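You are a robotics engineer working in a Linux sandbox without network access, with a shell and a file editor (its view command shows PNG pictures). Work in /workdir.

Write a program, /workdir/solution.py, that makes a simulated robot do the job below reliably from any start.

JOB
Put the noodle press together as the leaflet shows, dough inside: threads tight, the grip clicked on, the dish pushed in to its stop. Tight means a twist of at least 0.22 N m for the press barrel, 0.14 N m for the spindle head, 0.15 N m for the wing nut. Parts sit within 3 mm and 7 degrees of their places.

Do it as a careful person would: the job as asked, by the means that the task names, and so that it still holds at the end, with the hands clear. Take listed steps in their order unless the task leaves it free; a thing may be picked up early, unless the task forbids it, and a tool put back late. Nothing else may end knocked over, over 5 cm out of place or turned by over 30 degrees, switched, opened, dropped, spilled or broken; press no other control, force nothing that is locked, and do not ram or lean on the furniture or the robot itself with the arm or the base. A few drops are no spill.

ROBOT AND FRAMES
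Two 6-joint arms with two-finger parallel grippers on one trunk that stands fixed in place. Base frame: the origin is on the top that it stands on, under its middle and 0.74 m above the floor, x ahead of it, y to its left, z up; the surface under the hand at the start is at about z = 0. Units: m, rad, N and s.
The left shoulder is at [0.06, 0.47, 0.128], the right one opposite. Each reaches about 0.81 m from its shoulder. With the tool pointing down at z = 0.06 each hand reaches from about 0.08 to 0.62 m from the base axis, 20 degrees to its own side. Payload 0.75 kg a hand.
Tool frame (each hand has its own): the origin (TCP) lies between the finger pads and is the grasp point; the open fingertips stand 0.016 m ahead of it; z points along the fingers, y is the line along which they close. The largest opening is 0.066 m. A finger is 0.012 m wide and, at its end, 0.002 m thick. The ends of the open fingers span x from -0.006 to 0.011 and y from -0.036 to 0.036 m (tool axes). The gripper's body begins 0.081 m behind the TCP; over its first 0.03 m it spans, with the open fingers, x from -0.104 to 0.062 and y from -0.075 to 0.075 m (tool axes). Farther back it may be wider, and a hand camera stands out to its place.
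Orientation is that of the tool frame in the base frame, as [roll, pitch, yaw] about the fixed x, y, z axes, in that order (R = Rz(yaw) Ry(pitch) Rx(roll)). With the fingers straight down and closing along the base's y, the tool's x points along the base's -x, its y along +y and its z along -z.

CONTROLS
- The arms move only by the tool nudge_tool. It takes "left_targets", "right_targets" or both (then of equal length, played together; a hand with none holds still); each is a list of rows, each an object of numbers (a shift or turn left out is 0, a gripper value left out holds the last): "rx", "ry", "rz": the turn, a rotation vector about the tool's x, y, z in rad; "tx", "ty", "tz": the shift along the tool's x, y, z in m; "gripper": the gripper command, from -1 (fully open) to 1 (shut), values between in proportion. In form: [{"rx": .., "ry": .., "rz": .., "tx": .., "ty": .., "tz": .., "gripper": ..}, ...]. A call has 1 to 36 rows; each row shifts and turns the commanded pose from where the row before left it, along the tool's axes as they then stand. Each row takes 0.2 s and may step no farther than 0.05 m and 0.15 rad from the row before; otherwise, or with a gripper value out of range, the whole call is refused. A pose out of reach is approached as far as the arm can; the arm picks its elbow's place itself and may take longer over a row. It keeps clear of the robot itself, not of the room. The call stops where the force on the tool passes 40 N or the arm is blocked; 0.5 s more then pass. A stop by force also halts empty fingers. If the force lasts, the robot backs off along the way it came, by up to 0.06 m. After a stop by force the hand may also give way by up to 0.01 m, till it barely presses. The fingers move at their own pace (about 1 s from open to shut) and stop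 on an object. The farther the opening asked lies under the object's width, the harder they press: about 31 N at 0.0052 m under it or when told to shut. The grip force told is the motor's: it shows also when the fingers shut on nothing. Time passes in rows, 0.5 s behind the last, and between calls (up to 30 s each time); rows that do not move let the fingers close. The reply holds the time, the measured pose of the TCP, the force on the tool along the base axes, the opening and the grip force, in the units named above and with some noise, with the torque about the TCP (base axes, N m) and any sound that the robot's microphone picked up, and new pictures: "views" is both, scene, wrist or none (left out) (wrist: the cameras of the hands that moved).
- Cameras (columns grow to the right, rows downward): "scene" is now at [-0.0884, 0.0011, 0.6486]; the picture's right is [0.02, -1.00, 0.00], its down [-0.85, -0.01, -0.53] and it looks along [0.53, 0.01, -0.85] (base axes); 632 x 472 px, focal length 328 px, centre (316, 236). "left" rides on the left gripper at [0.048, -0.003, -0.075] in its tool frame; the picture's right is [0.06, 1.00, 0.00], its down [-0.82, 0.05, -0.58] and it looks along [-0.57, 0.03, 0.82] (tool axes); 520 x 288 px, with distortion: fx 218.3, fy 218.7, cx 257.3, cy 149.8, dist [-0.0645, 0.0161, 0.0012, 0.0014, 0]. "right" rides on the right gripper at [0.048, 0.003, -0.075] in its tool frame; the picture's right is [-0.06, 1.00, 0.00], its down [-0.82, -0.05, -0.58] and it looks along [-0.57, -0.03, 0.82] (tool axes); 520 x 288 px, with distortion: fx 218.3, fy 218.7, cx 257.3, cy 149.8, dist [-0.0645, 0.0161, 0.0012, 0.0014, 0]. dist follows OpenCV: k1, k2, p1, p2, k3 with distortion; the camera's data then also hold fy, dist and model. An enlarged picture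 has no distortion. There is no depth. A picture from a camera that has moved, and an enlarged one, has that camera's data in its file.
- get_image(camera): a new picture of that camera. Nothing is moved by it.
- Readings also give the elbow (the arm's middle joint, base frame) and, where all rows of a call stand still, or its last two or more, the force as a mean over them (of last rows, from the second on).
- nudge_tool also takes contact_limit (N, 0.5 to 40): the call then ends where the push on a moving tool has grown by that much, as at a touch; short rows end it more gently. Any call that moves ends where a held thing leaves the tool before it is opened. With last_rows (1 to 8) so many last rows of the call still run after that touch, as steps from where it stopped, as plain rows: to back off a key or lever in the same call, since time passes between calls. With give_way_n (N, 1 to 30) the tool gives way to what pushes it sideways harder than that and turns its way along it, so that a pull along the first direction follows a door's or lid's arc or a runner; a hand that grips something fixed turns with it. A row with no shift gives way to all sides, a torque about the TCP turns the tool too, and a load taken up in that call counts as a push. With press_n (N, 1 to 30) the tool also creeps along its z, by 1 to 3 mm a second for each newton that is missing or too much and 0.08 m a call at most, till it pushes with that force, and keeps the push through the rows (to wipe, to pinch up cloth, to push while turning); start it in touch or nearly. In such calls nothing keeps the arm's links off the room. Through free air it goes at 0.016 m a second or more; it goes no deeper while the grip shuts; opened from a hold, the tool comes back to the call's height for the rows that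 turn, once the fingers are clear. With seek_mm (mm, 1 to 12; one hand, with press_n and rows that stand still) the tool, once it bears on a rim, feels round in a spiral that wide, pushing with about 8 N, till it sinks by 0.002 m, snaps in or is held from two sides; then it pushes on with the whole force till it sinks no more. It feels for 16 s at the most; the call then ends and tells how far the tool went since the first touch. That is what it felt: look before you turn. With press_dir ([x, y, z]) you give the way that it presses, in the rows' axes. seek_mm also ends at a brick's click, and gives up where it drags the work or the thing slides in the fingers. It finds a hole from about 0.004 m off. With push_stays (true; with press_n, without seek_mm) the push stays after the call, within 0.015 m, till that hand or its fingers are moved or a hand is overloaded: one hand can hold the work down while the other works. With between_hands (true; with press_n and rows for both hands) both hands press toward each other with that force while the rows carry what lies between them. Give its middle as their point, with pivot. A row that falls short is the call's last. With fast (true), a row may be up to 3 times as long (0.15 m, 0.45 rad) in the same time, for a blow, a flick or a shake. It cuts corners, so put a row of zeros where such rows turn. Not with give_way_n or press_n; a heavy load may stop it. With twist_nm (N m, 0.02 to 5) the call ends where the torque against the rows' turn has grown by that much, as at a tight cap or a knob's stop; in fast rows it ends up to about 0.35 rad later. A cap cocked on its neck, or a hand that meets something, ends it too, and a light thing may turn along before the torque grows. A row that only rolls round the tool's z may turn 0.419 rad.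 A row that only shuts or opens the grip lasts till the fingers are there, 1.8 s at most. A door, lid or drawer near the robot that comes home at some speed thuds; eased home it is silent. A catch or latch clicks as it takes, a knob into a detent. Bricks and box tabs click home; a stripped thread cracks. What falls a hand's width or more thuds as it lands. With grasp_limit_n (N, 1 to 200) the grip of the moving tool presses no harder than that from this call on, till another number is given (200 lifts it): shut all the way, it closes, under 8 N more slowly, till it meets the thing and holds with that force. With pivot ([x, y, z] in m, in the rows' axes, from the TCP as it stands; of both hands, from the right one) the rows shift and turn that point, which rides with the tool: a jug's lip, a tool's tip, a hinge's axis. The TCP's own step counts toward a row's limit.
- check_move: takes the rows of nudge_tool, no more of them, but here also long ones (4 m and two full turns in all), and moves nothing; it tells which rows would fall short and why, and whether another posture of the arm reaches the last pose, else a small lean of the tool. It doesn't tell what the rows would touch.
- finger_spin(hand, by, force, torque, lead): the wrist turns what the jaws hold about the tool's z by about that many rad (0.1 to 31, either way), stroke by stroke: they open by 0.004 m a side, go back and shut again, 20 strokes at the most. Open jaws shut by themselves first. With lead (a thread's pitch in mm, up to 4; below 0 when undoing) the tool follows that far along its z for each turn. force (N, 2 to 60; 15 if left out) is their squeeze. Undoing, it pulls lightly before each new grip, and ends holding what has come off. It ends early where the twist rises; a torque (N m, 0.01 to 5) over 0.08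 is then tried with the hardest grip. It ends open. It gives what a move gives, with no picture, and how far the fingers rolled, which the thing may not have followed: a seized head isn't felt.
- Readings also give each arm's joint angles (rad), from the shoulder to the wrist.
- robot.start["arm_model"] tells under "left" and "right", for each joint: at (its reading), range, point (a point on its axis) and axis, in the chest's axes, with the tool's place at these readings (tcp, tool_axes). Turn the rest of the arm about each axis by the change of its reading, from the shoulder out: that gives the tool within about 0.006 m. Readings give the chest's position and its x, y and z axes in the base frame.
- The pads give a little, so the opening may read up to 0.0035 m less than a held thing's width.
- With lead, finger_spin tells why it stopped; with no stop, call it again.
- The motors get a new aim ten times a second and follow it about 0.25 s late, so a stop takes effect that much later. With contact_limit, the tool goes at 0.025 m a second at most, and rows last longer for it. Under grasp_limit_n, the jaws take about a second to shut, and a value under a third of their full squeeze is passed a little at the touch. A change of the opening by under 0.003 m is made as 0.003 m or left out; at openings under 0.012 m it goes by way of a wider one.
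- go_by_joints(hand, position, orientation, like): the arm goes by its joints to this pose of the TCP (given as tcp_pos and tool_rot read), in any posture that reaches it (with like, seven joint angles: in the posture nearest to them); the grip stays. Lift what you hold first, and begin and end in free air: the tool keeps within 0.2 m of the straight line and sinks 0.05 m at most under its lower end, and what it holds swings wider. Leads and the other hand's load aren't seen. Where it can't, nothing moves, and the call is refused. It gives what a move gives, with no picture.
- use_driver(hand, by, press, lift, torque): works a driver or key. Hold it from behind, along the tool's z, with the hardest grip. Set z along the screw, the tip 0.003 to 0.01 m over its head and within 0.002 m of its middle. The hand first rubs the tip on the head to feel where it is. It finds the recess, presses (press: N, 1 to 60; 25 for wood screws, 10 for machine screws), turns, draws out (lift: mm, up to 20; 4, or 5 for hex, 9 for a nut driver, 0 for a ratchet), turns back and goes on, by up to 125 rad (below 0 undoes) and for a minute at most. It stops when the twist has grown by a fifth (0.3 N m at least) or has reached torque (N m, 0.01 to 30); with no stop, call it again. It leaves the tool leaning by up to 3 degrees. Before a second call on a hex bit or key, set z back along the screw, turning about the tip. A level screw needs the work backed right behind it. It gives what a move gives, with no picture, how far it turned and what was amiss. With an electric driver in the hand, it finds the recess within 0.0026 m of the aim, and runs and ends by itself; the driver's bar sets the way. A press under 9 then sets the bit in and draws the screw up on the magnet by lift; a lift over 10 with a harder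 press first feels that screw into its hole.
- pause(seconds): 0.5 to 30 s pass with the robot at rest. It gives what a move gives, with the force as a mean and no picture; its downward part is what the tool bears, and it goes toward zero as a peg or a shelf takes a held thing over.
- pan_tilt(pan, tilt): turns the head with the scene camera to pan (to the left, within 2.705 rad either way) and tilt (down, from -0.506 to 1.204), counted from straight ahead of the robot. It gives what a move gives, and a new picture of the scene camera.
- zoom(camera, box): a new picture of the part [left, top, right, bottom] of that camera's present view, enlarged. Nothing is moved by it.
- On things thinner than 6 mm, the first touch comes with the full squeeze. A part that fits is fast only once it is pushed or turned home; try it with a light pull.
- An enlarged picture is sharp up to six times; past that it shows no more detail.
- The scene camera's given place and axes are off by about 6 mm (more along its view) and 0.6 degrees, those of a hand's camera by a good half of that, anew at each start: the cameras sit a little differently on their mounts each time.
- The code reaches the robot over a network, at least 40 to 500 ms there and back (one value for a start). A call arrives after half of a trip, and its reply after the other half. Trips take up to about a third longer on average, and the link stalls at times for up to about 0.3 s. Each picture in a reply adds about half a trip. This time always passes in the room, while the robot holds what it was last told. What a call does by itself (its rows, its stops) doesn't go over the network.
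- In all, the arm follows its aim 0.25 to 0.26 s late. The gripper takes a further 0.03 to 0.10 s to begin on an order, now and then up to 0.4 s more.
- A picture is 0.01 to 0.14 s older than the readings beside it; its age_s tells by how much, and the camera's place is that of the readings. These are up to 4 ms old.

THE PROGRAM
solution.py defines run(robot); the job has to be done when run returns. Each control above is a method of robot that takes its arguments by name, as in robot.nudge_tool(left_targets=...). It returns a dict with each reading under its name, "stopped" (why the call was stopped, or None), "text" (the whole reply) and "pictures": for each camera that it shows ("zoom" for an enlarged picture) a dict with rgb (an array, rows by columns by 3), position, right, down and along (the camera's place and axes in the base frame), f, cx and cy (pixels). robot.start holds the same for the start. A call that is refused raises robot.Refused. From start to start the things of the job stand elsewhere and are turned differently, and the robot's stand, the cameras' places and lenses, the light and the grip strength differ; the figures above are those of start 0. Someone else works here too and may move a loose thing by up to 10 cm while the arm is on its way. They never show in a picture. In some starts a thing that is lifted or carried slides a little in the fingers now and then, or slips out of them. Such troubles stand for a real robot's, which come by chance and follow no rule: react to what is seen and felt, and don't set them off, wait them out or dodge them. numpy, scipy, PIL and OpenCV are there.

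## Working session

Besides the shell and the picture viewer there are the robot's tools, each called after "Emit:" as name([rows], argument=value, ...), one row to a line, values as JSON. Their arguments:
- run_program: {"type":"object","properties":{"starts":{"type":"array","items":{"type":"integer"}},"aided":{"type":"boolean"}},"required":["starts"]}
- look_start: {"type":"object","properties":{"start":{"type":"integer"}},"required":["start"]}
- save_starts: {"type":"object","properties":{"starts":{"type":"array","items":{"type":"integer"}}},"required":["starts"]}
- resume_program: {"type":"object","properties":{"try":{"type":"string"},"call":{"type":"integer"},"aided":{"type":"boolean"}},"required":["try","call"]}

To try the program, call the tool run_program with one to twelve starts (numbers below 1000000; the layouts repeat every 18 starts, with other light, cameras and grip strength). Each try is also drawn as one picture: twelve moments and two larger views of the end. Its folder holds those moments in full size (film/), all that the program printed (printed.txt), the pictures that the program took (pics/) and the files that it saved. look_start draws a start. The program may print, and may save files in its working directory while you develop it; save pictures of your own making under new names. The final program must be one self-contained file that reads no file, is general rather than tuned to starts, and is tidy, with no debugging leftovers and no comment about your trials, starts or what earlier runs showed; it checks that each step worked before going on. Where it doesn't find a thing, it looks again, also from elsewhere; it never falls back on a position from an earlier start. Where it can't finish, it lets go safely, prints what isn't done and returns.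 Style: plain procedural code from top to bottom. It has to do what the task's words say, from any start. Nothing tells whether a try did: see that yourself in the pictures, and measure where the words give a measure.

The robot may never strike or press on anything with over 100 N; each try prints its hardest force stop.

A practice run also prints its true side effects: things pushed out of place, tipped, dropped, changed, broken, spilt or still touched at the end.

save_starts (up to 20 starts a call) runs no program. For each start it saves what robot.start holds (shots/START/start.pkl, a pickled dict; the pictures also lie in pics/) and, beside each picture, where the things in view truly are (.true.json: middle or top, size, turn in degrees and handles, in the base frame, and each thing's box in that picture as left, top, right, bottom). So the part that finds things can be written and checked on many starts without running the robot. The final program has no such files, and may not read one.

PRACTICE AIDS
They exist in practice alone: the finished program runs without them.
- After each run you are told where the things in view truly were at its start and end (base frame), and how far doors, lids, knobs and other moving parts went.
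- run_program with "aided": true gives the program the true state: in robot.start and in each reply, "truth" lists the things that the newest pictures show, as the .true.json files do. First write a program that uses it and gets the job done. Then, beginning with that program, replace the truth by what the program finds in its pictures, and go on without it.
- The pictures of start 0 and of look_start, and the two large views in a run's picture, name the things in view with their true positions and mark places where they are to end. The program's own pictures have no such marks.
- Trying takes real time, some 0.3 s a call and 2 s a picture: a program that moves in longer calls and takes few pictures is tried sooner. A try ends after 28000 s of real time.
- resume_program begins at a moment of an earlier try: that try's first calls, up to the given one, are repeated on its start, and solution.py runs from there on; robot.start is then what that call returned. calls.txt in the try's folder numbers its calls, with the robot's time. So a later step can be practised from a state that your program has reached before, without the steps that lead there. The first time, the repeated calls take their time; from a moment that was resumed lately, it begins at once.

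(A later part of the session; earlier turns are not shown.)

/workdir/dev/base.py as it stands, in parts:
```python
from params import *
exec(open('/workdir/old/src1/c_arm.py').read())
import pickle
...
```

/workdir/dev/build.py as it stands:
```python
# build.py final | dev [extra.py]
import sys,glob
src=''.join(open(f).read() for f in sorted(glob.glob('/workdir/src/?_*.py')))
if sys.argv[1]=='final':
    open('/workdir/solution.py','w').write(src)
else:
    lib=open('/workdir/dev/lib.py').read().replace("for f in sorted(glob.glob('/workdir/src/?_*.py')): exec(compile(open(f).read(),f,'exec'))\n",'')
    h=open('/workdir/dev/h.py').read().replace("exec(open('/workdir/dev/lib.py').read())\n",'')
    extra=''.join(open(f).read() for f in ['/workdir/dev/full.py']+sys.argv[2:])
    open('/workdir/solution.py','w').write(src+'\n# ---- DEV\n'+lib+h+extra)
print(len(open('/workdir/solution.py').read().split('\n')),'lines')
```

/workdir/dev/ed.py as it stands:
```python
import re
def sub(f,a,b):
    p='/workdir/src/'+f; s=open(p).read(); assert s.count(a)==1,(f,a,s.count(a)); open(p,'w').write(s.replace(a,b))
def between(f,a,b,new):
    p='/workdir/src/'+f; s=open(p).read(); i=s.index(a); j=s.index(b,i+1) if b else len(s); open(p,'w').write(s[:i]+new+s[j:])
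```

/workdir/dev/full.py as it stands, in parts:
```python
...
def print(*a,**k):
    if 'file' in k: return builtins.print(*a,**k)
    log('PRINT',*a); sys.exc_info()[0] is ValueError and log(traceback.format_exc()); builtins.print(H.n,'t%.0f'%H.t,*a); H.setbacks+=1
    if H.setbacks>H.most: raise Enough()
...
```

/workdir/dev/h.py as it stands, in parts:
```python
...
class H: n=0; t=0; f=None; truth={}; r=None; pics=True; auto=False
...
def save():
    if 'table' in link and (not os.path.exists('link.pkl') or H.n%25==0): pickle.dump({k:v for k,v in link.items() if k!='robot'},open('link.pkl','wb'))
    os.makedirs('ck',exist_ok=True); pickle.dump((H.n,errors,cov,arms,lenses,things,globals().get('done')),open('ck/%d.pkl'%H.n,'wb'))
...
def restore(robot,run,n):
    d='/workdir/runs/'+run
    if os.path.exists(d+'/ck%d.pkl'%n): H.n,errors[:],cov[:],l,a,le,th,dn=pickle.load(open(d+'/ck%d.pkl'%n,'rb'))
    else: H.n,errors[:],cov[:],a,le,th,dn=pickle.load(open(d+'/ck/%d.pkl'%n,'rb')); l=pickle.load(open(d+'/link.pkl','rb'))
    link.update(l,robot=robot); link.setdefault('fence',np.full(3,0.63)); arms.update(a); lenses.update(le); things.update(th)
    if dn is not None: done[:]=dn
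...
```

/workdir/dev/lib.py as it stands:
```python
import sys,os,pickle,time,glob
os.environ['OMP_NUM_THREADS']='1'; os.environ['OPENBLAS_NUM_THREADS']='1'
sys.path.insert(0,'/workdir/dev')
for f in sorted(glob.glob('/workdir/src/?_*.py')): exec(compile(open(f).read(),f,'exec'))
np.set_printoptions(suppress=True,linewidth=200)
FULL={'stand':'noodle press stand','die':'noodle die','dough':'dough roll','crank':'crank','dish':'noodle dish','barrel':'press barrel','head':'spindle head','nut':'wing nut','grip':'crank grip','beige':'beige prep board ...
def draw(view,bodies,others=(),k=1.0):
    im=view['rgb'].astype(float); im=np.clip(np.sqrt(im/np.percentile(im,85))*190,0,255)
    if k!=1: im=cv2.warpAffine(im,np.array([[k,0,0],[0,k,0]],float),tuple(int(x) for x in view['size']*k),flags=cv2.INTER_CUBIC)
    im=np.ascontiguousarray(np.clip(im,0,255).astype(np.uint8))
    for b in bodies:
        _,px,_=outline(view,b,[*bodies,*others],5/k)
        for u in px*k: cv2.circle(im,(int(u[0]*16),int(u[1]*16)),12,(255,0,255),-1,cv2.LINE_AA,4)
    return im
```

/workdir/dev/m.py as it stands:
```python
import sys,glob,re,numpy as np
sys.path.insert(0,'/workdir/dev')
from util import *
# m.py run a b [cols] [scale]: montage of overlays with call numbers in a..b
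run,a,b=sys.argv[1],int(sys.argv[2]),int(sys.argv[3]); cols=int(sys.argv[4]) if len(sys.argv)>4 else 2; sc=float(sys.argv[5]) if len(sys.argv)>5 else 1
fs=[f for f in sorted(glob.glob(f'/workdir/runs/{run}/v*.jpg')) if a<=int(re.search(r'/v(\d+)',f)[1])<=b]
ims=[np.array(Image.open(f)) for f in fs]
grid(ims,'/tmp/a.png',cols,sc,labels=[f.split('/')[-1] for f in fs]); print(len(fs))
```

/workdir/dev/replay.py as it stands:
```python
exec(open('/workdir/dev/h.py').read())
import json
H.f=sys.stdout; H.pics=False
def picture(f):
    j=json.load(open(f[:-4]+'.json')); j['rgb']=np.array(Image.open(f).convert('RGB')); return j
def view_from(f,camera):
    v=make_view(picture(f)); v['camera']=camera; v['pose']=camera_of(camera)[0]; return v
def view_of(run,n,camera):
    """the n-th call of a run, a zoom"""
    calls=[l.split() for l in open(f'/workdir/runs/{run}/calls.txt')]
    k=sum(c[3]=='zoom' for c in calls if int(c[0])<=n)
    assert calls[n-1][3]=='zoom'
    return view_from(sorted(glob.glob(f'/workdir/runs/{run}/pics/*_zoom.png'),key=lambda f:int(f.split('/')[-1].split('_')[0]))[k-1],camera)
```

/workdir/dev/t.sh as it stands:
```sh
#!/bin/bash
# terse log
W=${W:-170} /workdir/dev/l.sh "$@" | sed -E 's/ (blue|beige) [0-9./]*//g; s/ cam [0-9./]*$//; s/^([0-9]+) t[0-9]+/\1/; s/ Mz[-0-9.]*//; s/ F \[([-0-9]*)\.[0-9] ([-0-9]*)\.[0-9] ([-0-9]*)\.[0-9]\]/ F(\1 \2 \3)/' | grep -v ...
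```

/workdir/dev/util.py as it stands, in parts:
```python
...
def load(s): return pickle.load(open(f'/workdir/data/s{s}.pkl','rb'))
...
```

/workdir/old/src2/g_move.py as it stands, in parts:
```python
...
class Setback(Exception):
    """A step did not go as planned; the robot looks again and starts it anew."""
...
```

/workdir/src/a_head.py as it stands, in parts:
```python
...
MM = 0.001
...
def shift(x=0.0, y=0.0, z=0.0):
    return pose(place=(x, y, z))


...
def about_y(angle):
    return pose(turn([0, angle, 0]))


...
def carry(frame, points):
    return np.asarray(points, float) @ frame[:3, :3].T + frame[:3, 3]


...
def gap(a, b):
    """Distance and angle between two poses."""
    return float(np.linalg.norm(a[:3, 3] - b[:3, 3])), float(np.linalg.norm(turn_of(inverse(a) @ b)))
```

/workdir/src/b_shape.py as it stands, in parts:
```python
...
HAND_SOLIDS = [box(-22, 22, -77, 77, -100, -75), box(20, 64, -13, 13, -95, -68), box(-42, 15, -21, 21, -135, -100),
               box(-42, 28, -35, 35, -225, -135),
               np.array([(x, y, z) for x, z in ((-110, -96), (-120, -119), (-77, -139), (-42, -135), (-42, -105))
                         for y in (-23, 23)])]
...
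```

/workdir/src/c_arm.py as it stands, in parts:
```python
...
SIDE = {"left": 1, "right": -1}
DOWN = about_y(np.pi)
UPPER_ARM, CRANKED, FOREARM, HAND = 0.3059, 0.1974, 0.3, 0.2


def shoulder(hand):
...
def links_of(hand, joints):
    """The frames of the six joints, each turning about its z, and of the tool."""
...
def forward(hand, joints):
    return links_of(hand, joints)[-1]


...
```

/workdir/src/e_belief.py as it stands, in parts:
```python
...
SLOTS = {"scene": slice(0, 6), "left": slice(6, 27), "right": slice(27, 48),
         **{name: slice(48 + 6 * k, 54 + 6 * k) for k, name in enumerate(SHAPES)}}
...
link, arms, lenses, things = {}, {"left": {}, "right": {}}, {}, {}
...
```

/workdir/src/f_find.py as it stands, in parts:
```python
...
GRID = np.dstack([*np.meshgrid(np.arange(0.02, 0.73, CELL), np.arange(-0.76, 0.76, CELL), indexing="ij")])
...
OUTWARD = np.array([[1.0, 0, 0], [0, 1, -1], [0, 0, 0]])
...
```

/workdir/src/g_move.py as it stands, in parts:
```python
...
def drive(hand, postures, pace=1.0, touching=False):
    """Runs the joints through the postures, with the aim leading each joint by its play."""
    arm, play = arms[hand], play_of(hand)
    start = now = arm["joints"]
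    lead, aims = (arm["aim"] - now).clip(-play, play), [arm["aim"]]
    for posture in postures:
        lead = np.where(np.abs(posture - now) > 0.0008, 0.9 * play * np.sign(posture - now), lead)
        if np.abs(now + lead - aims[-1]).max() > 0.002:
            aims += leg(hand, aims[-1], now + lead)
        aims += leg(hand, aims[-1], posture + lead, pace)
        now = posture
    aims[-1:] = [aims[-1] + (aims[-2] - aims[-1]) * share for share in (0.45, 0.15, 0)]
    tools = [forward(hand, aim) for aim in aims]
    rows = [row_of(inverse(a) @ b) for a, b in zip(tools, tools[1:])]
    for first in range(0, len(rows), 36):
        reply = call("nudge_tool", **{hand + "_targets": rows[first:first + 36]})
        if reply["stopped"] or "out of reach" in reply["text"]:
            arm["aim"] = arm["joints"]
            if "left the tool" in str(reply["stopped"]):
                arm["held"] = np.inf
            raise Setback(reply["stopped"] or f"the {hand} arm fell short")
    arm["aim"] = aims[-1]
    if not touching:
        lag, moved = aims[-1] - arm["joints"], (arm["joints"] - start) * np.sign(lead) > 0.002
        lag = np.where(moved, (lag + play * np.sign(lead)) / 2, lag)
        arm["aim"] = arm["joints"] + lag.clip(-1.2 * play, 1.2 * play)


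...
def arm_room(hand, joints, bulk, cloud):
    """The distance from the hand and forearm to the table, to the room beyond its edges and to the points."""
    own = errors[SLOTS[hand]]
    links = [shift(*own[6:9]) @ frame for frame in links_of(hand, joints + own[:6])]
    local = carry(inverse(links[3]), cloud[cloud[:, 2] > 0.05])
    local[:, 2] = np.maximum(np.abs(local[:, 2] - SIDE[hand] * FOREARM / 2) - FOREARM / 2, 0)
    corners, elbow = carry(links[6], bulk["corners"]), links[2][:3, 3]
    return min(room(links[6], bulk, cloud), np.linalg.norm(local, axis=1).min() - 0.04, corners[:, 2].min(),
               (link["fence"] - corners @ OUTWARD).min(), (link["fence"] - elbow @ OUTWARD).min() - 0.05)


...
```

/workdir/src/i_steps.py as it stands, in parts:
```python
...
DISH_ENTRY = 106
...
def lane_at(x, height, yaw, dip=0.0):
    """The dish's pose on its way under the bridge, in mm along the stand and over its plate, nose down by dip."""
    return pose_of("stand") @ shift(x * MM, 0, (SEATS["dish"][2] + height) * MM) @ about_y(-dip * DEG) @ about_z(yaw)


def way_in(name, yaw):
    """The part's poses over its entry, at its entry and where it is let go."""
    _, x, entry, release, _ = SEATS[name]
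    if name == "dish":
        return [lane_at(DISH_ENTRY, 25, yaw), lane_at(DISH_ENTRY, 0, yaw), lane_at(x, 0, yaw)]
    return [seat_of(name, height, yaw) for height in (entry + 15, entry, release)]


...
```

View /workdir/runs/045_start53/film.png

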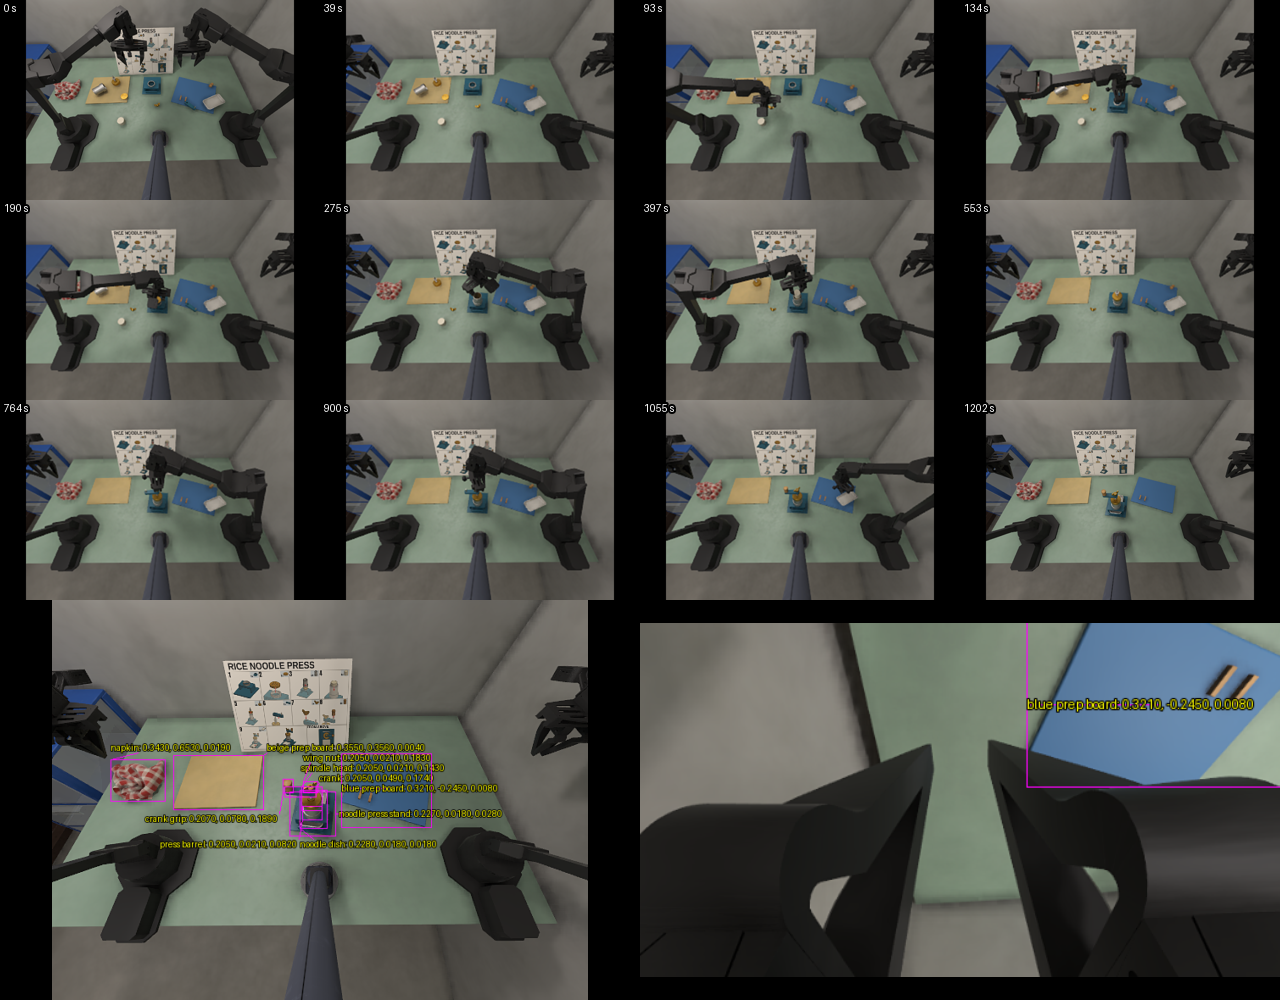

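```bash
cd /workdir; cat > /tmp/b.py <<'EOF'
exec(open('/workdir/dev/replay.py').read())
rows=[]
for r in sorted(glob.glob('/workdir/runs/04[2345]_*')):
    l=pickle.load(open(r+'/link.pkl','rb')); ext=(GRID[l['table']>0]@OUTWARD[:2]).max(0)
    best={h:(9,0) for h in SIDE}; hand={h:(9,0) for h in SIDE}
    for f in glob.glob(r+'/ck/*.pkl'):
        n,e,c,a,le,th,dn=pickle.load(open(f,'rb'))
        for k,h in enumerate(SIDE):
            j=a[h]['joints']+e[SLOTS[h]][:6]; L=links_of(h,j); L=[shift(*e[SLOTS[h]][6:9])@x for x in L]
            corner=carry(L[0]@(DOWN if h=='left' else np.eye(4))@about_y(j[1]),[0,0,0.3])
            best[h]=min(best[h],(ext[1+k]-SIDE[h]*corner[1],n))
            hand[h]=min(hand[h],(ext[1+k]-(SIDE[h]*carry(L[6],np.vstack(HAND_SOLIDS)*MM)[:,1]).max(),n))
    print(r[-11:],ext.round(2),'corner',{h[0]:'%.0f@%d'%(v[0]/MM,v[1]) for h,v in best.items()},'hand',{h[0]:'%.0f@%d'%(v[0]/MM,v[1]) for h,v in hand.items()})
EOF
python /tmp/b.py
```

```text
042_start22 [0.61 0.55 0.74] corner {'l': '37@22', 'r': '232@31'} hand {'l': '-38@86', 'r': '122@617'}
042_start23 [0.71 0.6  0.76] corner {'l': '86@167', 'r': '246@29'} hand {'l': '-38@126', 'r': '169@578'}
042_start33 [0.71 0.69 0.66] corner {'l': '176@22', 'r': '153@415'} hand {'l': '106@124', 'r': '77@623'}
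042_start36 [0.71 0.63 0.69] corner {'l': '112@22', 'r': '169@577'} hand {'l': '43@98', 'r': '20@577'}
043_start24 [0.71 0.76 0.58] corner {'l': '236@65', 'r': '46@352'} hand {'l': '176@576', 'r': '-6@347'}
043_start25 [0.71 0.7  0.65] corner {'l': '184@21', 'r': '133@31'} hand {'l': '112@160', 'r': '63@482'}
043_start26 [0.62 0.76 0.58] corner {'l': '241@23', 'r': '66@290'} hand {'l': '176@343', 'r': '1@342'}
043_start28 [0.71 0.7  0.62] corner {'l': '190@19', 'r': '78@625'} hand {'l': '120@419', 'r': '37@658'}
043_start29 [0.68 0.67 0.66] corner {'l': '167@22', 'r': '148@29'} hand {'l': '91@195', 'r': '77@307'}
043_start30 [0.71 0.58 0.76] corner {'l': '69@22', 'r': '248@29'} hand {'l': '-3@554', 'r': '140@511'}
043_start34 [0.69 0.75 0.61] corner {'l': '187@111', 'r': '98@28'} hand {'l': '163@110', 'r': '23@412'}
043_start45 [0.68 0.63 0.7 ] corner {'l': '121@19', 'r': '138@617'} hand {'l': '44@127', 'r': '19@610'}
044_start31 [0.66 0.72 0.59] corner {'l': '212@21', 'r': '-1@575'} hand {'l': '133@316', 'r': '4@601'}
044_start32 [0.68 0.61 0.74] corner {'l': '91@181', 'r': '230@30'} hand {'l': '22@178', 'r': '156@515'}
044_start35 [0.69 0.76 0.6 ] corner {'l': '202@186', 'r': '90@28'} hand {'l': '175@110', 'r': '15@337'}
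044_start37 [0.64 0.67 0.65] corner {'l': '104@188', 'r': '129@920'} hand {'l': '54@49', 'r': '70@343'}
044_start38 [0.68 0.74 0.6 ] corner {'l': '203@60', 'r': '91@30'} hand {'l': '159@336', 'r': '15@457'}
044_start39 [0.67 0.61 0.72] corner {'l': '100@18', 'r': '89@593'} hand {'l': '25@622', 'r': '73@354'}
044_start41 [0.71 0.6  0.72] corner {'l': '84@166', 'r': '144@403'} hand {'l': '-16@232', 'r': '133@387'}
044_start42 [0.71 0.76 0.59] corner {'l': '233@66', 'r': '59@398'} hand {'l': '175@239', 'r': '-56@621'}
044_start46 [0.71 0.7  0.63] corner {'l': '182@19', 'r': '116@28'} hand {'l': '113@211', 'r': '43@326'}
044_start51 [0.71 0.71 0.63] corner {'l': '193@20', 'r': '118@28'} hand {'l': '126@591', 'r': '42@605'}
044_start52 [0.7  0.76 0.6 ] corner {'l': '195@107', 'r': '95@28'} hand {'l': '170@180', 'r': '19@543'}
044_start54 [0.71 0.64 0.7 ] corner {'l': '133@21', 'r': '159@549'} hand {'l': '58@92', 'r': '57@539'}
045_start40 [0.61 0.54 0.74] corner {'l': '-5@171', 'r': '166@571'} hand {'l': '-44@320', 'r': '116@591'}
045_start43 [0.71 0.69 0.64] corner {'l': '182@20', 'r': '133@29'} hand {'l': '107@160', 'r': '42@280'}
045_start44 [0.65 0.76 0.6 ] corner {'l': '236@23', 'r': '83@278'} hand {'l': '176@267', 'r': '17@483'}
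045_start47 [0.68 0.71 0.64] corner {'l': '203@20', 'r': '135@28'} hand {'l': '78@64', 'r': '57@512'}
045_start48 [0.72 0.59 0.74] corner {'l': '73@22', 'r': '215@520'} hand {'l': '7@175', 'r': '80@490'}
045_start49 [0.69 0.76 0.59] corner {'l': '233@80', 'r': '83@30'} hand {'l': '176@528', 'r': '10@583'}
045_start50 [0.68 0.6  0.74] corner {'l': '93@22', 'r': '221@31'} hand {'l': '20@152', 'r': '147@562'}
045_start53 [0.69 0.75 0.6 ] corner {'l': '191@197', 'r': '7@542'} hand {'l': '162@310', 'r': '17@486'}
045_start55 [0.62 0.7  0.63] corner {'l': '121@195', 'r': '116@30'} hand {'l': '115@335', 'r': '34@535'}
045_start56 [0.66 0.73 0.58] corner {'l': '198@56', 'r': '75@29'} hand {'l': '148@53', 'r': '-1@575'}
045_start57 [0.71 0.63 0.74] corner {'l': '121@21', 'r': '192@483'} hand {'l': '48@84', 'r': '91@477'}
045_start60 [0.71 0.74 0.58] corner {'l': '225@64', 'r': '46@352'} hand {'l': '161@610', 'r': '-3@535'}
```

```bash
cd /workdir; awk '$1>=577 && $1<=583' runs/045_start53/log.txt | cut -c1-420; awk '$1>=603 && $1<=612' runs/045_start53/log.txt | cut -c1-200; python dev/m.py 045_start53 578 582 2 1.0; cat > /tmp/b.py <<'EOF'
exec(open('/workdir/dev/replay.py').read())
run='045_start53'
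for n in (576,577,578,579,580,581,582):
    restore(None,run,n); j=arms['right']['joints']; print(n,j.round(2),arms['right']['aim'].round(2))
EOF
python /tmp/b.py
```

```text
577 t1079   R nudge 7  [293.0 -271.9 63.4] z[-2.1 -18.2]v yaw123 F [-0.1 -0.5 -7.6] Mz-0.08 w2.3/33 
578 t1079     see right finger 0.95/0.0 cam 0.0/0.00
578 t1079     see right dish 0.77/1.6 cam 0.0/0.00
578 t1079     see right blue 0.65/5.7 cam 1.8/0.34
579 t1088   R nudge 36  [384.9 -160.8 128.9] z[0.4 -0.2]v yaw-31 F [-9.6 -6.6 -3.2] Mz-0.11 w2.3/33 
580 t1092   R nudge 18  [409.2 -62.1 48.1] z[-12.1 9.3]v yaw-7 F [15.3 -3.1 -2.9] Mz-0.24 w2.3/33 
581 t1092     see right finger 0.95/0.0 cam 0.0/0.00
581 t1092     see right dish 0.70/6.1 cam 0.0/0.00
581 t1092     see right NONE cam 0.0/0.00
582 t1094   R nudge 9  [393.8 -44.1 40.4] z[-21.2 9.5]v yaw-3 F [13.7 12.8 2.0] Mz0.13 w2.3/32 stopped in row 8 (right hand): the arm was blocked; the commanded pose is now the measured one
582 t1094     > stopped in row 8 (right hand): the arm was blocked; the commanded pose is now the measured one
582 t1094 PRINT the dish: stopped in row 8 (right hand): the arm was blocked; the commanded pose is now the measured one
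582 t1094   DO put_away dish
583 t1097   R nudge 8  [395.3 -46.9 79.1] z[-20.5 9.1]v yaw-3 F [0.0 0.0 -7.7] Mz0.04 w2.3/33 
603 t1142   R nudge 7  [297.6 -276.3 33.4] z[-3.9 -18.5]v yaw119 F [0.3 1.5 3.9] Mz0.04 w23.1/0 
604 t1144   R nudge 4  [297.5 -277.0 32.3] z[-3.6 -18.3]v yaw119 F [6.8 5.7 -3.5] Mz0.03 w23.1/0 
605 t1145   R nudge 1 {'grasp_limit_n': 200} [297.2 -277.1 31.7] z[-3.6 -18.1]v yaw119 F [7.0 6.2 0.4] Mz0.06 w2.3/33 
606 t1147   R nudge 7  [296.5 -276.6 65.6] z[-3.7 -17.9]v yaw119 F [1.0 0.3 -6.2] Mz-0.05 w2.3/33 
607 t1147     see right finger 0.94/0.0 cam 0.0/0.00
607 t1147     see right dish 0.79/1.1 cam 0.0/0.00
607 t1147     see right NONE cam 0.0/0.00
608 t1155   R nudge 36  [422.5 31.0 196.9] z[10.8 29.3]v yaw-38 F [-11.4 -12.8 -5.2] Mz-0.06 w2.3/33 
609 t1158   R nudge 12  [338.6 -32.0 50.0] z[-13.7 10.0]v yaw-5 F [-3.1 -2.8 1.4] Mz-0.06 w2.3/33 
610 t1158     see right finger 0.96/0.0 cam 0.0/0.00
610 t1158     see right dish 0.73/0.2 cam 0.0/0.00
610 t1158     see right stand 0.60/1.4 beige 0.73/3.4 blue 0.56/5.0 cam 2.7/0.51
611 t1160   R nudge 5  [338.4 -31.9 36.5] z[-13.6 10.2]v yaw-6 F [0.5 -0.4 3.3] Mz-0.06 w2.3/33 
612 t1162   R nudge 4  [338.2 -29.0 40.7] z[-13.9 10.7]v yaw-5 F [-1.6 -2.7 -6.8] Mz-0.08 w2.3/33 
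2
576 [ 0.81  0.2   2.06 -0.16  1.15  1.98] [ 0.81  0.21  2.06 -0.16  1.15  1.98]
577 [ 0.81  0.13  2.03 -0.15  1.26  1.97] [ 0.81  0.12  2.02 -0.15  1.26  1.96]
578 [ 0.81  0.13  2.03 -0.15  1.26  1.97] [ 0.81  0.12  2.02 -0.15  1.26  1.96]
579 [ 0.75  0.31  1.49  0.04  1.34 -1.8 ] [ 0.81  0.12  2.02 -0.15  1.26  1.96]
580 [ 0.75  0.72  1.08  0.31  1.37 -2.28] [ 0.75  0.71  1.09  0.32  1.38 -2.28]
581 [ 0.75  0.72  1.08  0.31  1.37 -2.28] [ 0.75  0.71  1.09  0.32  1.38 -2.28]
582 [ 0.75  0.85  0.92  0.43  1.54 -2.31] [ 0.75  0.85  0.92  0.43  1.54 -2.31]
```

View /tmp/a.png

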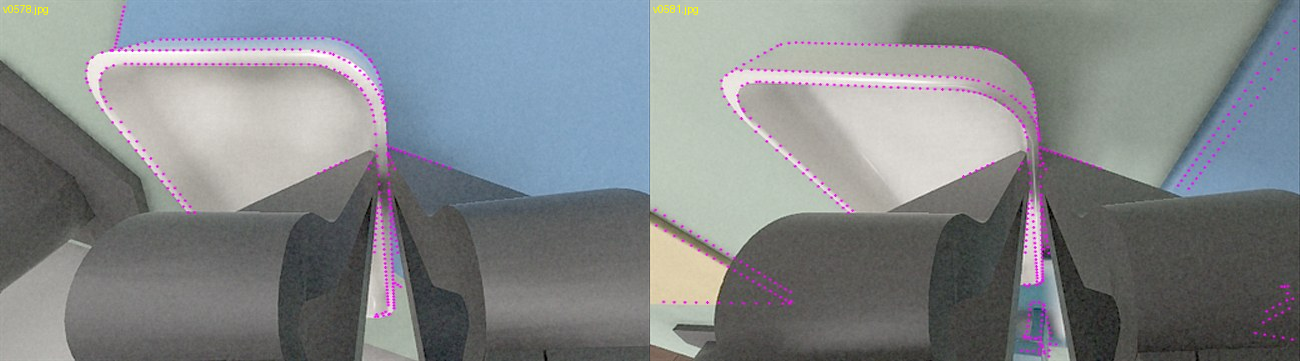

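```bash
cd /workdir; cat > /tmp/x.py <<'EOF'
def probe():
    R=link['robot']; builtins.print(R.start['text'][:1500])
    for n,(p,t) in enumerate(((0,1.05),(-0.6,0.9),(-1.3,1.1))):
        r=R.pan_tilt(pan=p,tilt=t); Image.fromarray(r['pictures']['scene']['rgb']).save('probe%d.png'%n)
    def show(r): builtins.print(r['right_tcp_pos'],r['right_joint angles'] if 'right_joint angles' in r else [k for k in r if 'joint' in k],r['right_ft_force'],r['stopped'],[l for l in r['text'].split('\n') if not l.startswith(('t:','left','right','chest','head'))])
    show(R.pause(seconds=3))
    builtins.print(R.check_move(right_targets=[{'tz':-0.001}])['text'][:600])
    show(R.nudge_tool(right_targets=[{'tz':-0.01}]*4))
    show(R.nudge_tool(right_targets=[{'tz':-0.01}]*4))
H.resume=('045_start53',580,probe)
EOF
python dev/build.py dev /tmp/x.py
```

```text
2413 lines
```

Emit:
resume_program(try="045_start53", call=580)

```text
start 53: the program ran to its end; ended at 1103 s after 7 calls; force stops 0; side effects: press dish is still touched; picture: runs/046_start53/film.png
truly, at the start (base frame, m): noodle press stand middle [0.384, 0.048, 0.028], turned 88.0 degrees; noodle die middle [0.287, 0.235, 0.013], turned -23.0 degrees; dough roll middle [0.109, 0.225, 0.019], turned 5.0 degrees; crank middle [0.206, -0.205, 0.025], turned -133.0 degrees; noodle dish middle [0.228, -0.36, 0.018], turned -156.0 degrees; press barrel middle [0.335, 0.406, 0.036], turned 124.0 degrees; spindle head middle [0.407, 0.312, 0.049], turned 91.0 degrees; wing nut middle [0.219, 0.01, 0.009], turned 112.0 degrees; crank grip middle [0.364, -0.378, 0.019], turned -44.0 degrees; blue prep board middle [0.304, -0.253, 0.008], turned -110.0 degrees; noodle press leaflet middle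 [0.591, 0.097, 0.133], turned -89.0 degrees; beige prep board middle [0.356, 0.356, 0.004], turned -89.0 degrees
truly, at the end (base frame, m): noodle press stand middle [0.245, 0.011, 0.028], turned 84.0 degrees; noodle die middle [0.223, 0.014, 0.057], turned 140.0 degrees; crank middle [0.224, 0.041, 0.174], turned 89.0 degrees; noodle dish middle [0.353, -0.01, 0.09], turned 83.0 degrees; press barrel middle [0.224, 0.013, 0.082], turned 40.0 degrees; spindle head middle [0.224, 0.013, 0.143], turned 90.0 degrees; wing nut middle [0.224, 0.013, 0.183], turned -56.0 degrees; crank grip middle [0.224, 0.07, 0.189], turned -21.0 degrees; blue prep board middle [0.321, -0.245, 0.008], turned -110.0 degrees; noodle press leaflet middle [0.591, 0.097, 0.133], turned -89.0 degrees; napkin middle [0.343, 0.653, 0.019], its own corners [[0.338, 0.667, 0.001], [0.279, 0.582, 0.001], [0.434, 0.616, 0.001], [0.398, 0.78, -0.017]], 23% lying open; beige prep board middle [0.355, 0.356, 0.004], turned -89.0 degrees
t: 1091.8
left_tcp_pos: [0.2467, 0.4931, 0.2767]
left_tool_rot: [-3.103, 0.031, 3.088]
left_ft_force: [0.6, 0.4, 0.6]
left_wrist_torque: [-0.02, 0.02, 0.02]
left_width: 0.0
left_finger_force: 23.7
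left_joint angles: [-0.171, -0.564, 0.0, 1.923, 0.045, 1.761, -0.218]
left_elbow: [-0.0481, 0.4511, 0.4141]
right_tcp_pos: [0.4068, -0.0657, 0.0517]
right_tool_rot: [-2.979, 0.265, -0.164]
right_ft_force: [15.7, -2.4, -3.7]
right_wrist_torque: [-0.06, -0.58, -0.2]
right_width: 0.0023
right_finger_force: 33.6
right_joint angles: [0.747, 0.726, 0.0, 1.082, 0.314, 1.374, -2.278]
right_elbow: [0.239, -0.304, 0.3129]
right joints allow a turn about the tool's z of: [5.236, -0.698]
chest position: [-0.0, 0.0, 0.1281]
chest axes: [[1.0, 0.0, 0.0], [0.0, 1.0, 0.0], [0.0, 0.0, 1.0]]
head pan, tilt: [-0.002, 1.052]
stops so far: 1
[0.4064, -0.0646, 0.0538] [0.75, 0.724, 0.0, 1.08, 0.314, 1.375, -2.279] [19.3, 0.1, -1.1] None ['stops so far: 1']
every row is in reach
[0.3644, -0.0413, 0.0816] [0.826, 0.716, 0.0, 1.009, 0.344, 1.508, -2.276] [-0.9, 0.0, -5.6] None ['stops so far: 1']
[0.3756, -0.0479, 0.1193] [0.801, 0.714, 0.0, 0.887, 0.344, 1.634, -2.255] [-0.7, -0.1, -6.7] None ['stops so far: 1']
```

```bash
cd /workdir; ls runs/046_start53 runs/046_start53/film; python - <<'EOF'
from PIL import Image
a=Image.open('/workdir/runs/046_start53/probe0.png'); 
b=a.crop((230,130,450,300)).resize((880,680),Image.LANCZOS); b.save('/tmp/a.png')
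EOF
```

```text
runs/046_start53:
calls.txt
film
film.png
log.txt
pics
printed.txt
probe0.png
probe1.png
probe2.png
solution.py

runs/046_start53/film:
00_0s.png
01_39s.png
02_93s.png
03_134s.png
04_190s.png
05_275s.png
06_446s.png
07_614s.png
08_806s.png
09_948s.png
10_1093s.png
11_1103s.png
```

View /tmp/a.png

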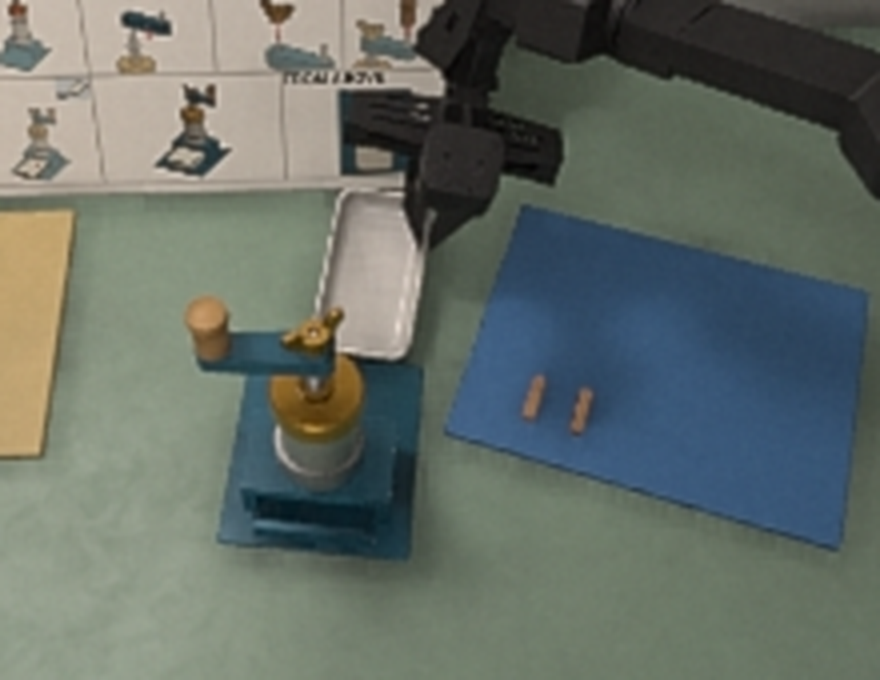

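```bash
cd /workdir; cat > /tmp/e2.py <<'EOF'
exec(open('/workdir/dev/ed.py').read())
sub('g_move.py','''    """The distance from the hand and forearm to the table, to the room beyond its edges and to the points."""
''','''    """The distance from the arm to the table, to what stands beyond its edges and to the points."""
''')
sub('g_move.py','''    corners, elbow = carry(links[6], bulk["corners"]), links[2][:3, 3]
''','''    corners, bend = carry(links[6], bulk["corners"]), carry(links[1], UPPER_BEND)
''')
sub('g_move.py','''(link["fence"] - elbow @ OUTWARD).min() - 0.05)''','''(link["fence"] - bend @ OUTWARD).min() - 0.06)''')
sub('c_arm.py','''UPPER_ARM, CRANKED, FOREARM, HAND = 0.3059, 0.1974, 0.3, 0.2
''','''UPPER_ARM, CRANKED, FOREARM, HAND = 0.3059, 0.1974, 0.3, 0.2
UPPER_BEND = (-0.059, -0.294, 0)
''')
sub('g_move.py','''    arm["aim"] = aims[-1]
    if not touching:
''','''    arm["aim"] = aims[-1]
    if not touching:
        if gap(tools[-1], forward(hand, arm["joints"]))[0] > 0.04:
            raise Setback(f"the {hand} hand is held back")
''')
sub('i_steps.py','lane_at(DISH_ENTRY, 25, yaw)','lane_at(DISH_ENTRY, 42, yaw)')
EOF
python /tmp/e2.py; sed -n '/^def drive/,/^def line_between/p' src/g_move.py
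for s in 48:505:515 49:352:362 50:548:570 55:108:118 55:340:351 56:40:48 56:298:307 57:305:315 57:336:344 60:536:548; do IFS=: read a b c <<< "$s"; echo "== $a"; W=150 dev/t.sh 045_start$a $b $c | grep -v "finger" | cut -c1-140 | tail -12; done
```

```text
def drive(hand, postures, pace=1.0, touching=False):
    """Runs the joints through the postures, with the aim leading each joint by its play."""
    arm, play = arms[hand], play_of(hand)
    start = now = arm["joints"]
    lead, aims = (arm["aim"] - now).clip(-play, play), [arm["aim"]]
    for posture in postures:
        lead = np.where(np.abs(posture - now) > 0.0008, 0.9 * play * np.sign(posture - now), lead)
        if np.abs(now + lead - aims[-1]).max() > 0.002:
            aims += leg(hand, aims[-1], now + lead)
        aims += leg(hand, aims[-1], posture + lead, pace)
        now = posture
    aims[-1:] = [aims[-1] + (aims[-2] - aims[-1]) * share for share in (0.45, 0.15, 0)]
    tools = [forward(hand, aim) for aim in aims]
    rows = [row_of(inverse(a) @ b) for a, b in zip(tools, tools[1:])]
    for first in range(0, len(rows), 36):
        reply = call("nudge_tool", **{hand + "_targets": rows[first:first + 36]})
        if reply["stopped"] or "out of reach" in reply["text"]:
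            arm["aim"] = arm["joints"]
            if "left the tool" in str(reply["stopped"]):
                arm["held"] = np.inf
            raise Setback(reply["stopped"] or f"the {hand} arm fell short")
    arm["aim"] = aims[-1]
    if not touching:
        if gap(tools[-1], forward(hand, arm["joints"]))[0] > 0.04:
            raise Setback(f"the {hand} hand is held back")
        lag, moved = aims[-1] - arm["joints"], (arm["joints"] - start) * np.sign(lead) > 0.002
        lag = np.where(moved, (lag + play * np.sign(lead)) / 2, lag)
        arm["aim"] = arm["joints"] + lag.clip(-1.2 * play, 1.2 * play)


def line_between(start, goal):
== 48
506 see scene stand 0.56/0.0 head 0.77/0.0 barrel 0.82/0.0 crank 0.82/0.0 grip 0.75/0.1 nut 0.79/0.0
506 see scene stand 0.60/0.0 dish 0.78/0.6 head 0.83/0.0 barrel 0.84/0.0 crank 0.79/0.0 grip 0.75/0.0 nut 0.82/0.0
506 DO take dish R-15 c1.6
507 R 1 [251.0 -500.3 277.8] z[0.4 1.8]v yaw-180 F(1 -1 0) w23.1/0 
508 R 10 [365.5 -438.3 96.5] z[16.8 -8.3]v yaw-164 F(1 -0 5) w23.1/0 
509 see right dish 0.86/2.7
510 R 7 [377.3 -446.2 60.3] z[16.7 -7.9]v yaw-165 F(1 1 4) w23.1/0 
512 PRINT the dish: the dish is not where it was
513 R 1 [376.7 -447.3 57.2] z[16.7 -8.1]v yaw-166 F(3 0 3) w41.1/0 
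514 R 9 [361.5 -440.1 101.8] z[16.8 -8.0]v yaw-166 F(-1 -0 -6) w41.1/0 
515 R 10 [250.4 -498.9 280.5] z[0.5 0.4]v yaw180 F(0 2 -6) w41.1/0 

== 49
353 DO take nut R-70 c1.2
354 R 1 [246.8 -502.9 277.3] z[0.4 1.5]v yaw179 F(-1 1 -1) w60.2/0 
355 R 17 [222.1 -149.9 80.3] z[-18.1 -7.1]v yaw-163 F(-4 -7 -0) w60.2/0 
356 R 4 [223.2 -147.9 82.5] z[-18.2 -6.7]v yaw-164 F(-1 -1 -3) w60.2/0 
357 see right grip 0.56/0.9 nut 0.88/0.8
358 R 7 [211.8 -152.1 44.4] z[-19.0 -7.2]v yaw-164 F(1 0 5) w60.2/0 
359 see right NONE
360 see right NONE
360 PRINT the wing nut: the nut is not where it was
361 R 1 [211.4 -152.0 44.1] z[-19.1 -7.2]v yaw-164 F(-0 -0 3) w65.9/0 
362 R 9 [227.9 -146.0 88.7] z[-19.5 -7.6]v yaw-164 F(1 0 -5) w65.9/0 

== 50
570 dish stand [313.8 -64.7 9.2] z[-0.3 -0.5]^ yaw170
570 head barrel [337.4 -67.1 104.6] z[-0.3 0.0]^ yaw75
570 dough barrel [337.4 -67.0 63.1] z[-0.2 -0.1]^ yaw-31
570 barrel stand [337.8 -67.1 46.1] z[-0.5 0.0]^ yaw-31
570 die stand [337.7 -67.3 53.4] z[0.6 -0.1]^ yaw-50
570 crank head [337.7 -67.0 159.2] z[0.6 -0.1]^ yaw-107
570 grip crank [321.1 -121.6 174.2] z[0.0 -0.0]^ yaw-166
570 nut head [337.1 -67.1 174.0] z[0.1 -0.0]^ yaw52
570 left [0.2 0.2 -0.0 -1.9 0.6 -2.8] [2.0 -0.1 -0.3] [0.6 5.2 -2.1] [-0.4 0.1 -0.1]
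570 right [0.3 0.1 -0.6 0.2 0.7 -4.5] [5.3 0.3 0.7] [0.7 -0.9 0.7] [0.5 0.5 -0.2]
570 END cpu 98

== 55
109 L 1 [247.0 502.7 277.9] z[0.2 -1.4]v yaw-180 F(3 0 1) w65.0/0 
110 L 11 [306.1 327.6 104.7] z[-19.1 13.9]v yaw144 F(-6 5 -1) w65.0/0 
111 see left barrel 0.65/2.1
112 L 7 [292.2 334.7 68.2] z[-19.1 14.1]v yaw143 F(2 -0 2) w65.0/0 
113 see left head 0.77/0.7 barrel 0.68/0.9
114 L 6 [281.9 340.5 43.3] z[-19.0 13.9]v yaw143 F(2 -0 3) w65.0/0 
115 L 1 [281.6 340.5 42.9] z[-19.0 14.1]v yaw143 F(-1 1 4) w49.7/33 
116 L 7 [281.7 340.1 77.2] z[-18.9 14.1]v yaw143 F(4 -2 -0) w0.0/26 stopped in row 7 (left hand): the held thing left the tool
116 PRINT the barrel: stopped in row 7 (left hand): the held thing left the tool
117 L 1 [281.6 340.2 77.2] z[-19.0 14.2]v yaw143 F(-0 -0 0) w18.0/0 
118 L 9 [297.4 328.2 122.0] z[-19.2 14.3]v yaw143 F(-1 1 -5) w18.0/0 

== 55
342 R 4 [353.6 -100.4 32.4] z[-14.7 10.1]v yaw-123 F(1 -0 9) w48.8/0 
343 R 1 {grasp_limit_n: 4} [354.8 -100.2 31.0] z[-14.4 10.3]v yaw-123 F(3 2 8) w39.2/4 
344 R 11 [351.7 -99.3 32.1] z[0.9 0.5]v yaw-123 F(7 8 -3) w39.2/4 
345 R 5 [350.9 -101.2 24.9] z[1.7 1.1]v yaw-123 F(4 4 12) w39.4/4 
346 R 1 [351.1 -101.6 24.9] z[2.0 1.2]v yaw-123 F(4 5 12) w38.5/30 
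347 R 7 [350.3 -102.2 57.9] z[2.2 1.3]v yaw-123 F(-0 -0 -6) w38.5/30 
348 see right NONE
349 see right NONE
349 DO put_away nut
350 R 8 [350.7 -103.1 97.6] z[2.0 1.1]v yaw-123 F(-0 -1 -6) w38.5/30 
351 R 5 [339.7 -139.6 87.7] z[2.1 1.2]v yaw-123 F(6 10 -1) w38.5/30 

== 56

40 L 21 [414.9 50.8 125.7] z[-0.6 -14.2]v yaw88 F(-3 3 0) w66.0/0 
41 L 4 [412.9 49.3 126.3] z[-0.9 -14.3]v yaw88 F(0 -0 -3) w66.0/0 
42 see left stand 0.77/1.0 nut 0.80/0.7
43 L 7 [412.0 40.7 87.0] z[-0.4 -14.2]v yaw88 F(2 -0 4) w66.0/0 
44 L 4 [411.2 39.0 90.1] z[-0.2 -14.2]v yaw88 F(0 0 -6) w66.0/0 
45 see left dish 0.68/1.4 nut 0.74/0.5
46 see left dish 0.74/0.5 nut 0.74/0.3
46 PRINT the die: the stand is not where it was
47 L 1 [411.1 38.9 91.0] z[-0.2 -14.3]v yaw88 F(1 0 -4) w66.0/0 
48 L 8 [408.4 49.8 136.2] z[-0.4 -14.1]v yaw87 F(3 -3 -4) w66.0/0 

== 56

298 R 18 [377.9 -138.6 92.4] z[-0.1 -1.8]v yaw-99 F(-7 -9 -0) w60.1/0 
299 see right nut 0.78/1.5
300 R 7 [374.2 -136.5 51.5] z[-0.0 -0.2]v yaw-98 F(0 0 2) w60.1/0 
301 see right nut 0.78/0.6
302 R 6 [375.6 -135.5 25.0] z[0.2 0.4]v yaw-98 F(0 0 3) w60.1/0 
303 R 4 [375.8 -136.6 24.6] z[0.4 0.5]v yaw-98 F(8 9 -2) w60.1/0 
304 R 1 [376.4 -137.7 25.5] z[0.7 0.4]v yaw-99 F(8 9 0) w2.8/33 
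305 R 4 [376.0 -137.9 28.8] z[0.8 0.4]v yaw-99 F(0 0 -5) w2.8/33 
306 R 1 [376.0 -138.1 31.4] z[0.8 0.6]v yaw-99 F(-1 -1 -4) w20.8/0 
307 R 8 [374.5 -139.4 80.6] z[0.6 0.3]v yaw-99 F(0 0 -5) w20.8/0 

== 57
306 see left crank 0.92/0.3
307 L 6 [362.2 137.7 26.2] z[-0.6 -14.3]v yaw89 F(2 -0 3) w42.9/0 
308 L 4 [360.6 137.8 25.8] z[-0.4 -14.5]v yaw89 F(9 -6 -2) w42.9/0 
309 L 4 [361.4 138.3 26.4] z[-0.2 -14.3]v yaw89 F(-0 -1 -5) w42.9/0 
310 L 1 [362.1 138.7 27.9] z[-0.2 -14.5]v yaw89 F(1 -1 -0) w21.3/30 
311 L 6 [361.4 140.0 60.2] z[-0.3 -14.4]v yaw89 F(0 -0 -6) w21.3/31 
312 see left crank 0.85/1.0
313 L 16 [322.0 47.5 169.3] z[5.4 -13.0]v yaw110 F(-3 5 -2) w0.0/22 stopped in row 7 (left hand): the held thing left the tool
313 PRINT the crank: stopped in row 7 (left hand): the held thing left the tool
314 L 1 [322.8 46.5 169.4] z[5.5 -13.3]v yaw110 F(3 -4 3) w18.1/0 
315 L 9 [317.9 58.0 214.6] z[5.6 -13.0]v yaw110 F(-0 -0 -4) w18.1/0 

== 57

336 R 7 [358.1 -11.4 61.5] z[-6.0 13.3]v yaw114 F(1 3 3) w27.8/0 
337 see right stand 0.51/1.7 crank 0.73/1.1
338 R 6 [354.2 -2.9 34.6] z[-5.8 13.2]v yaw115 F(-0 1 3) w27.8/0 
339 R 4 [352.8 -5.4 32.5] z[-5.8 12.4]v yaw114 F(-1 -4 1) w27.8/0 
340 R 4 [353.0 -3.5 34.8] z[-6.1 12.6]v yaw114 F(-9 -12 -0) w27.8/0 
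341 R 1 [353.5 -1.9 34.8] z[-6.0 12.9]v yaw114 F(-0 -0 2) w7.0/31 
342 R 7 [353.7 -1.0 70.9] z[-5.9 13.3]v yaw114 F(4 6 1) w0.0/24 stopped in row 7 (right hand): the held thing left the tool
342 PRINT the crank: stopped in row 7 (right hand): the held thing left the tool
343 R 1 [353.3 -1.8 70.5] z[-6.1 13.0]v yaw114 F(0 0 1) w18.1/0 
344 R 9 [358.7 -14.2 115.0] z[-6.6 12.5]v yaw114 F(0 0 -6) w18.1/0 

== 60
539 DO take grip R-70 c4.3
540 R 1 [248.2 -502.5 278.6] z[0.9 1.9]v yaw179 F(-1 -1 -0) w41.6/0 
541 R 20 [528.9 -133.9 81.9] z[3.9 19.8]v yaw120 F(-14 -8 -1) w41.6/0 
542 R 4 [527.3 -130.2 80.1] z[4.3 20.1]v yaw120 F(15 8 -1) w41.6/0 
543 R 4 [526.0 -130.1 85.6] z[4.5 20.4]v yaw120 F(15 9 -0) w41.6/0 
544 see right grip 0.68/1.5
545 R 7 [530.1 -118.4 48.7] z[4.7 19.9]v yaw121 F(-12 -8 -0) w41.6/0 
546 see right grip 0.56/0.3
546 PRINT the grip: the grip is not where it was
547 R 1 [529.4 -118.1 48.2] z[4.5 19.8]v yaw121 F(-0 -0 0) w59.6/0 
548 R 9 [524.1 -134.9 94.3] z[4.5 19.6]v yaw122 F(-1 0 -5) w59.6/0 
```

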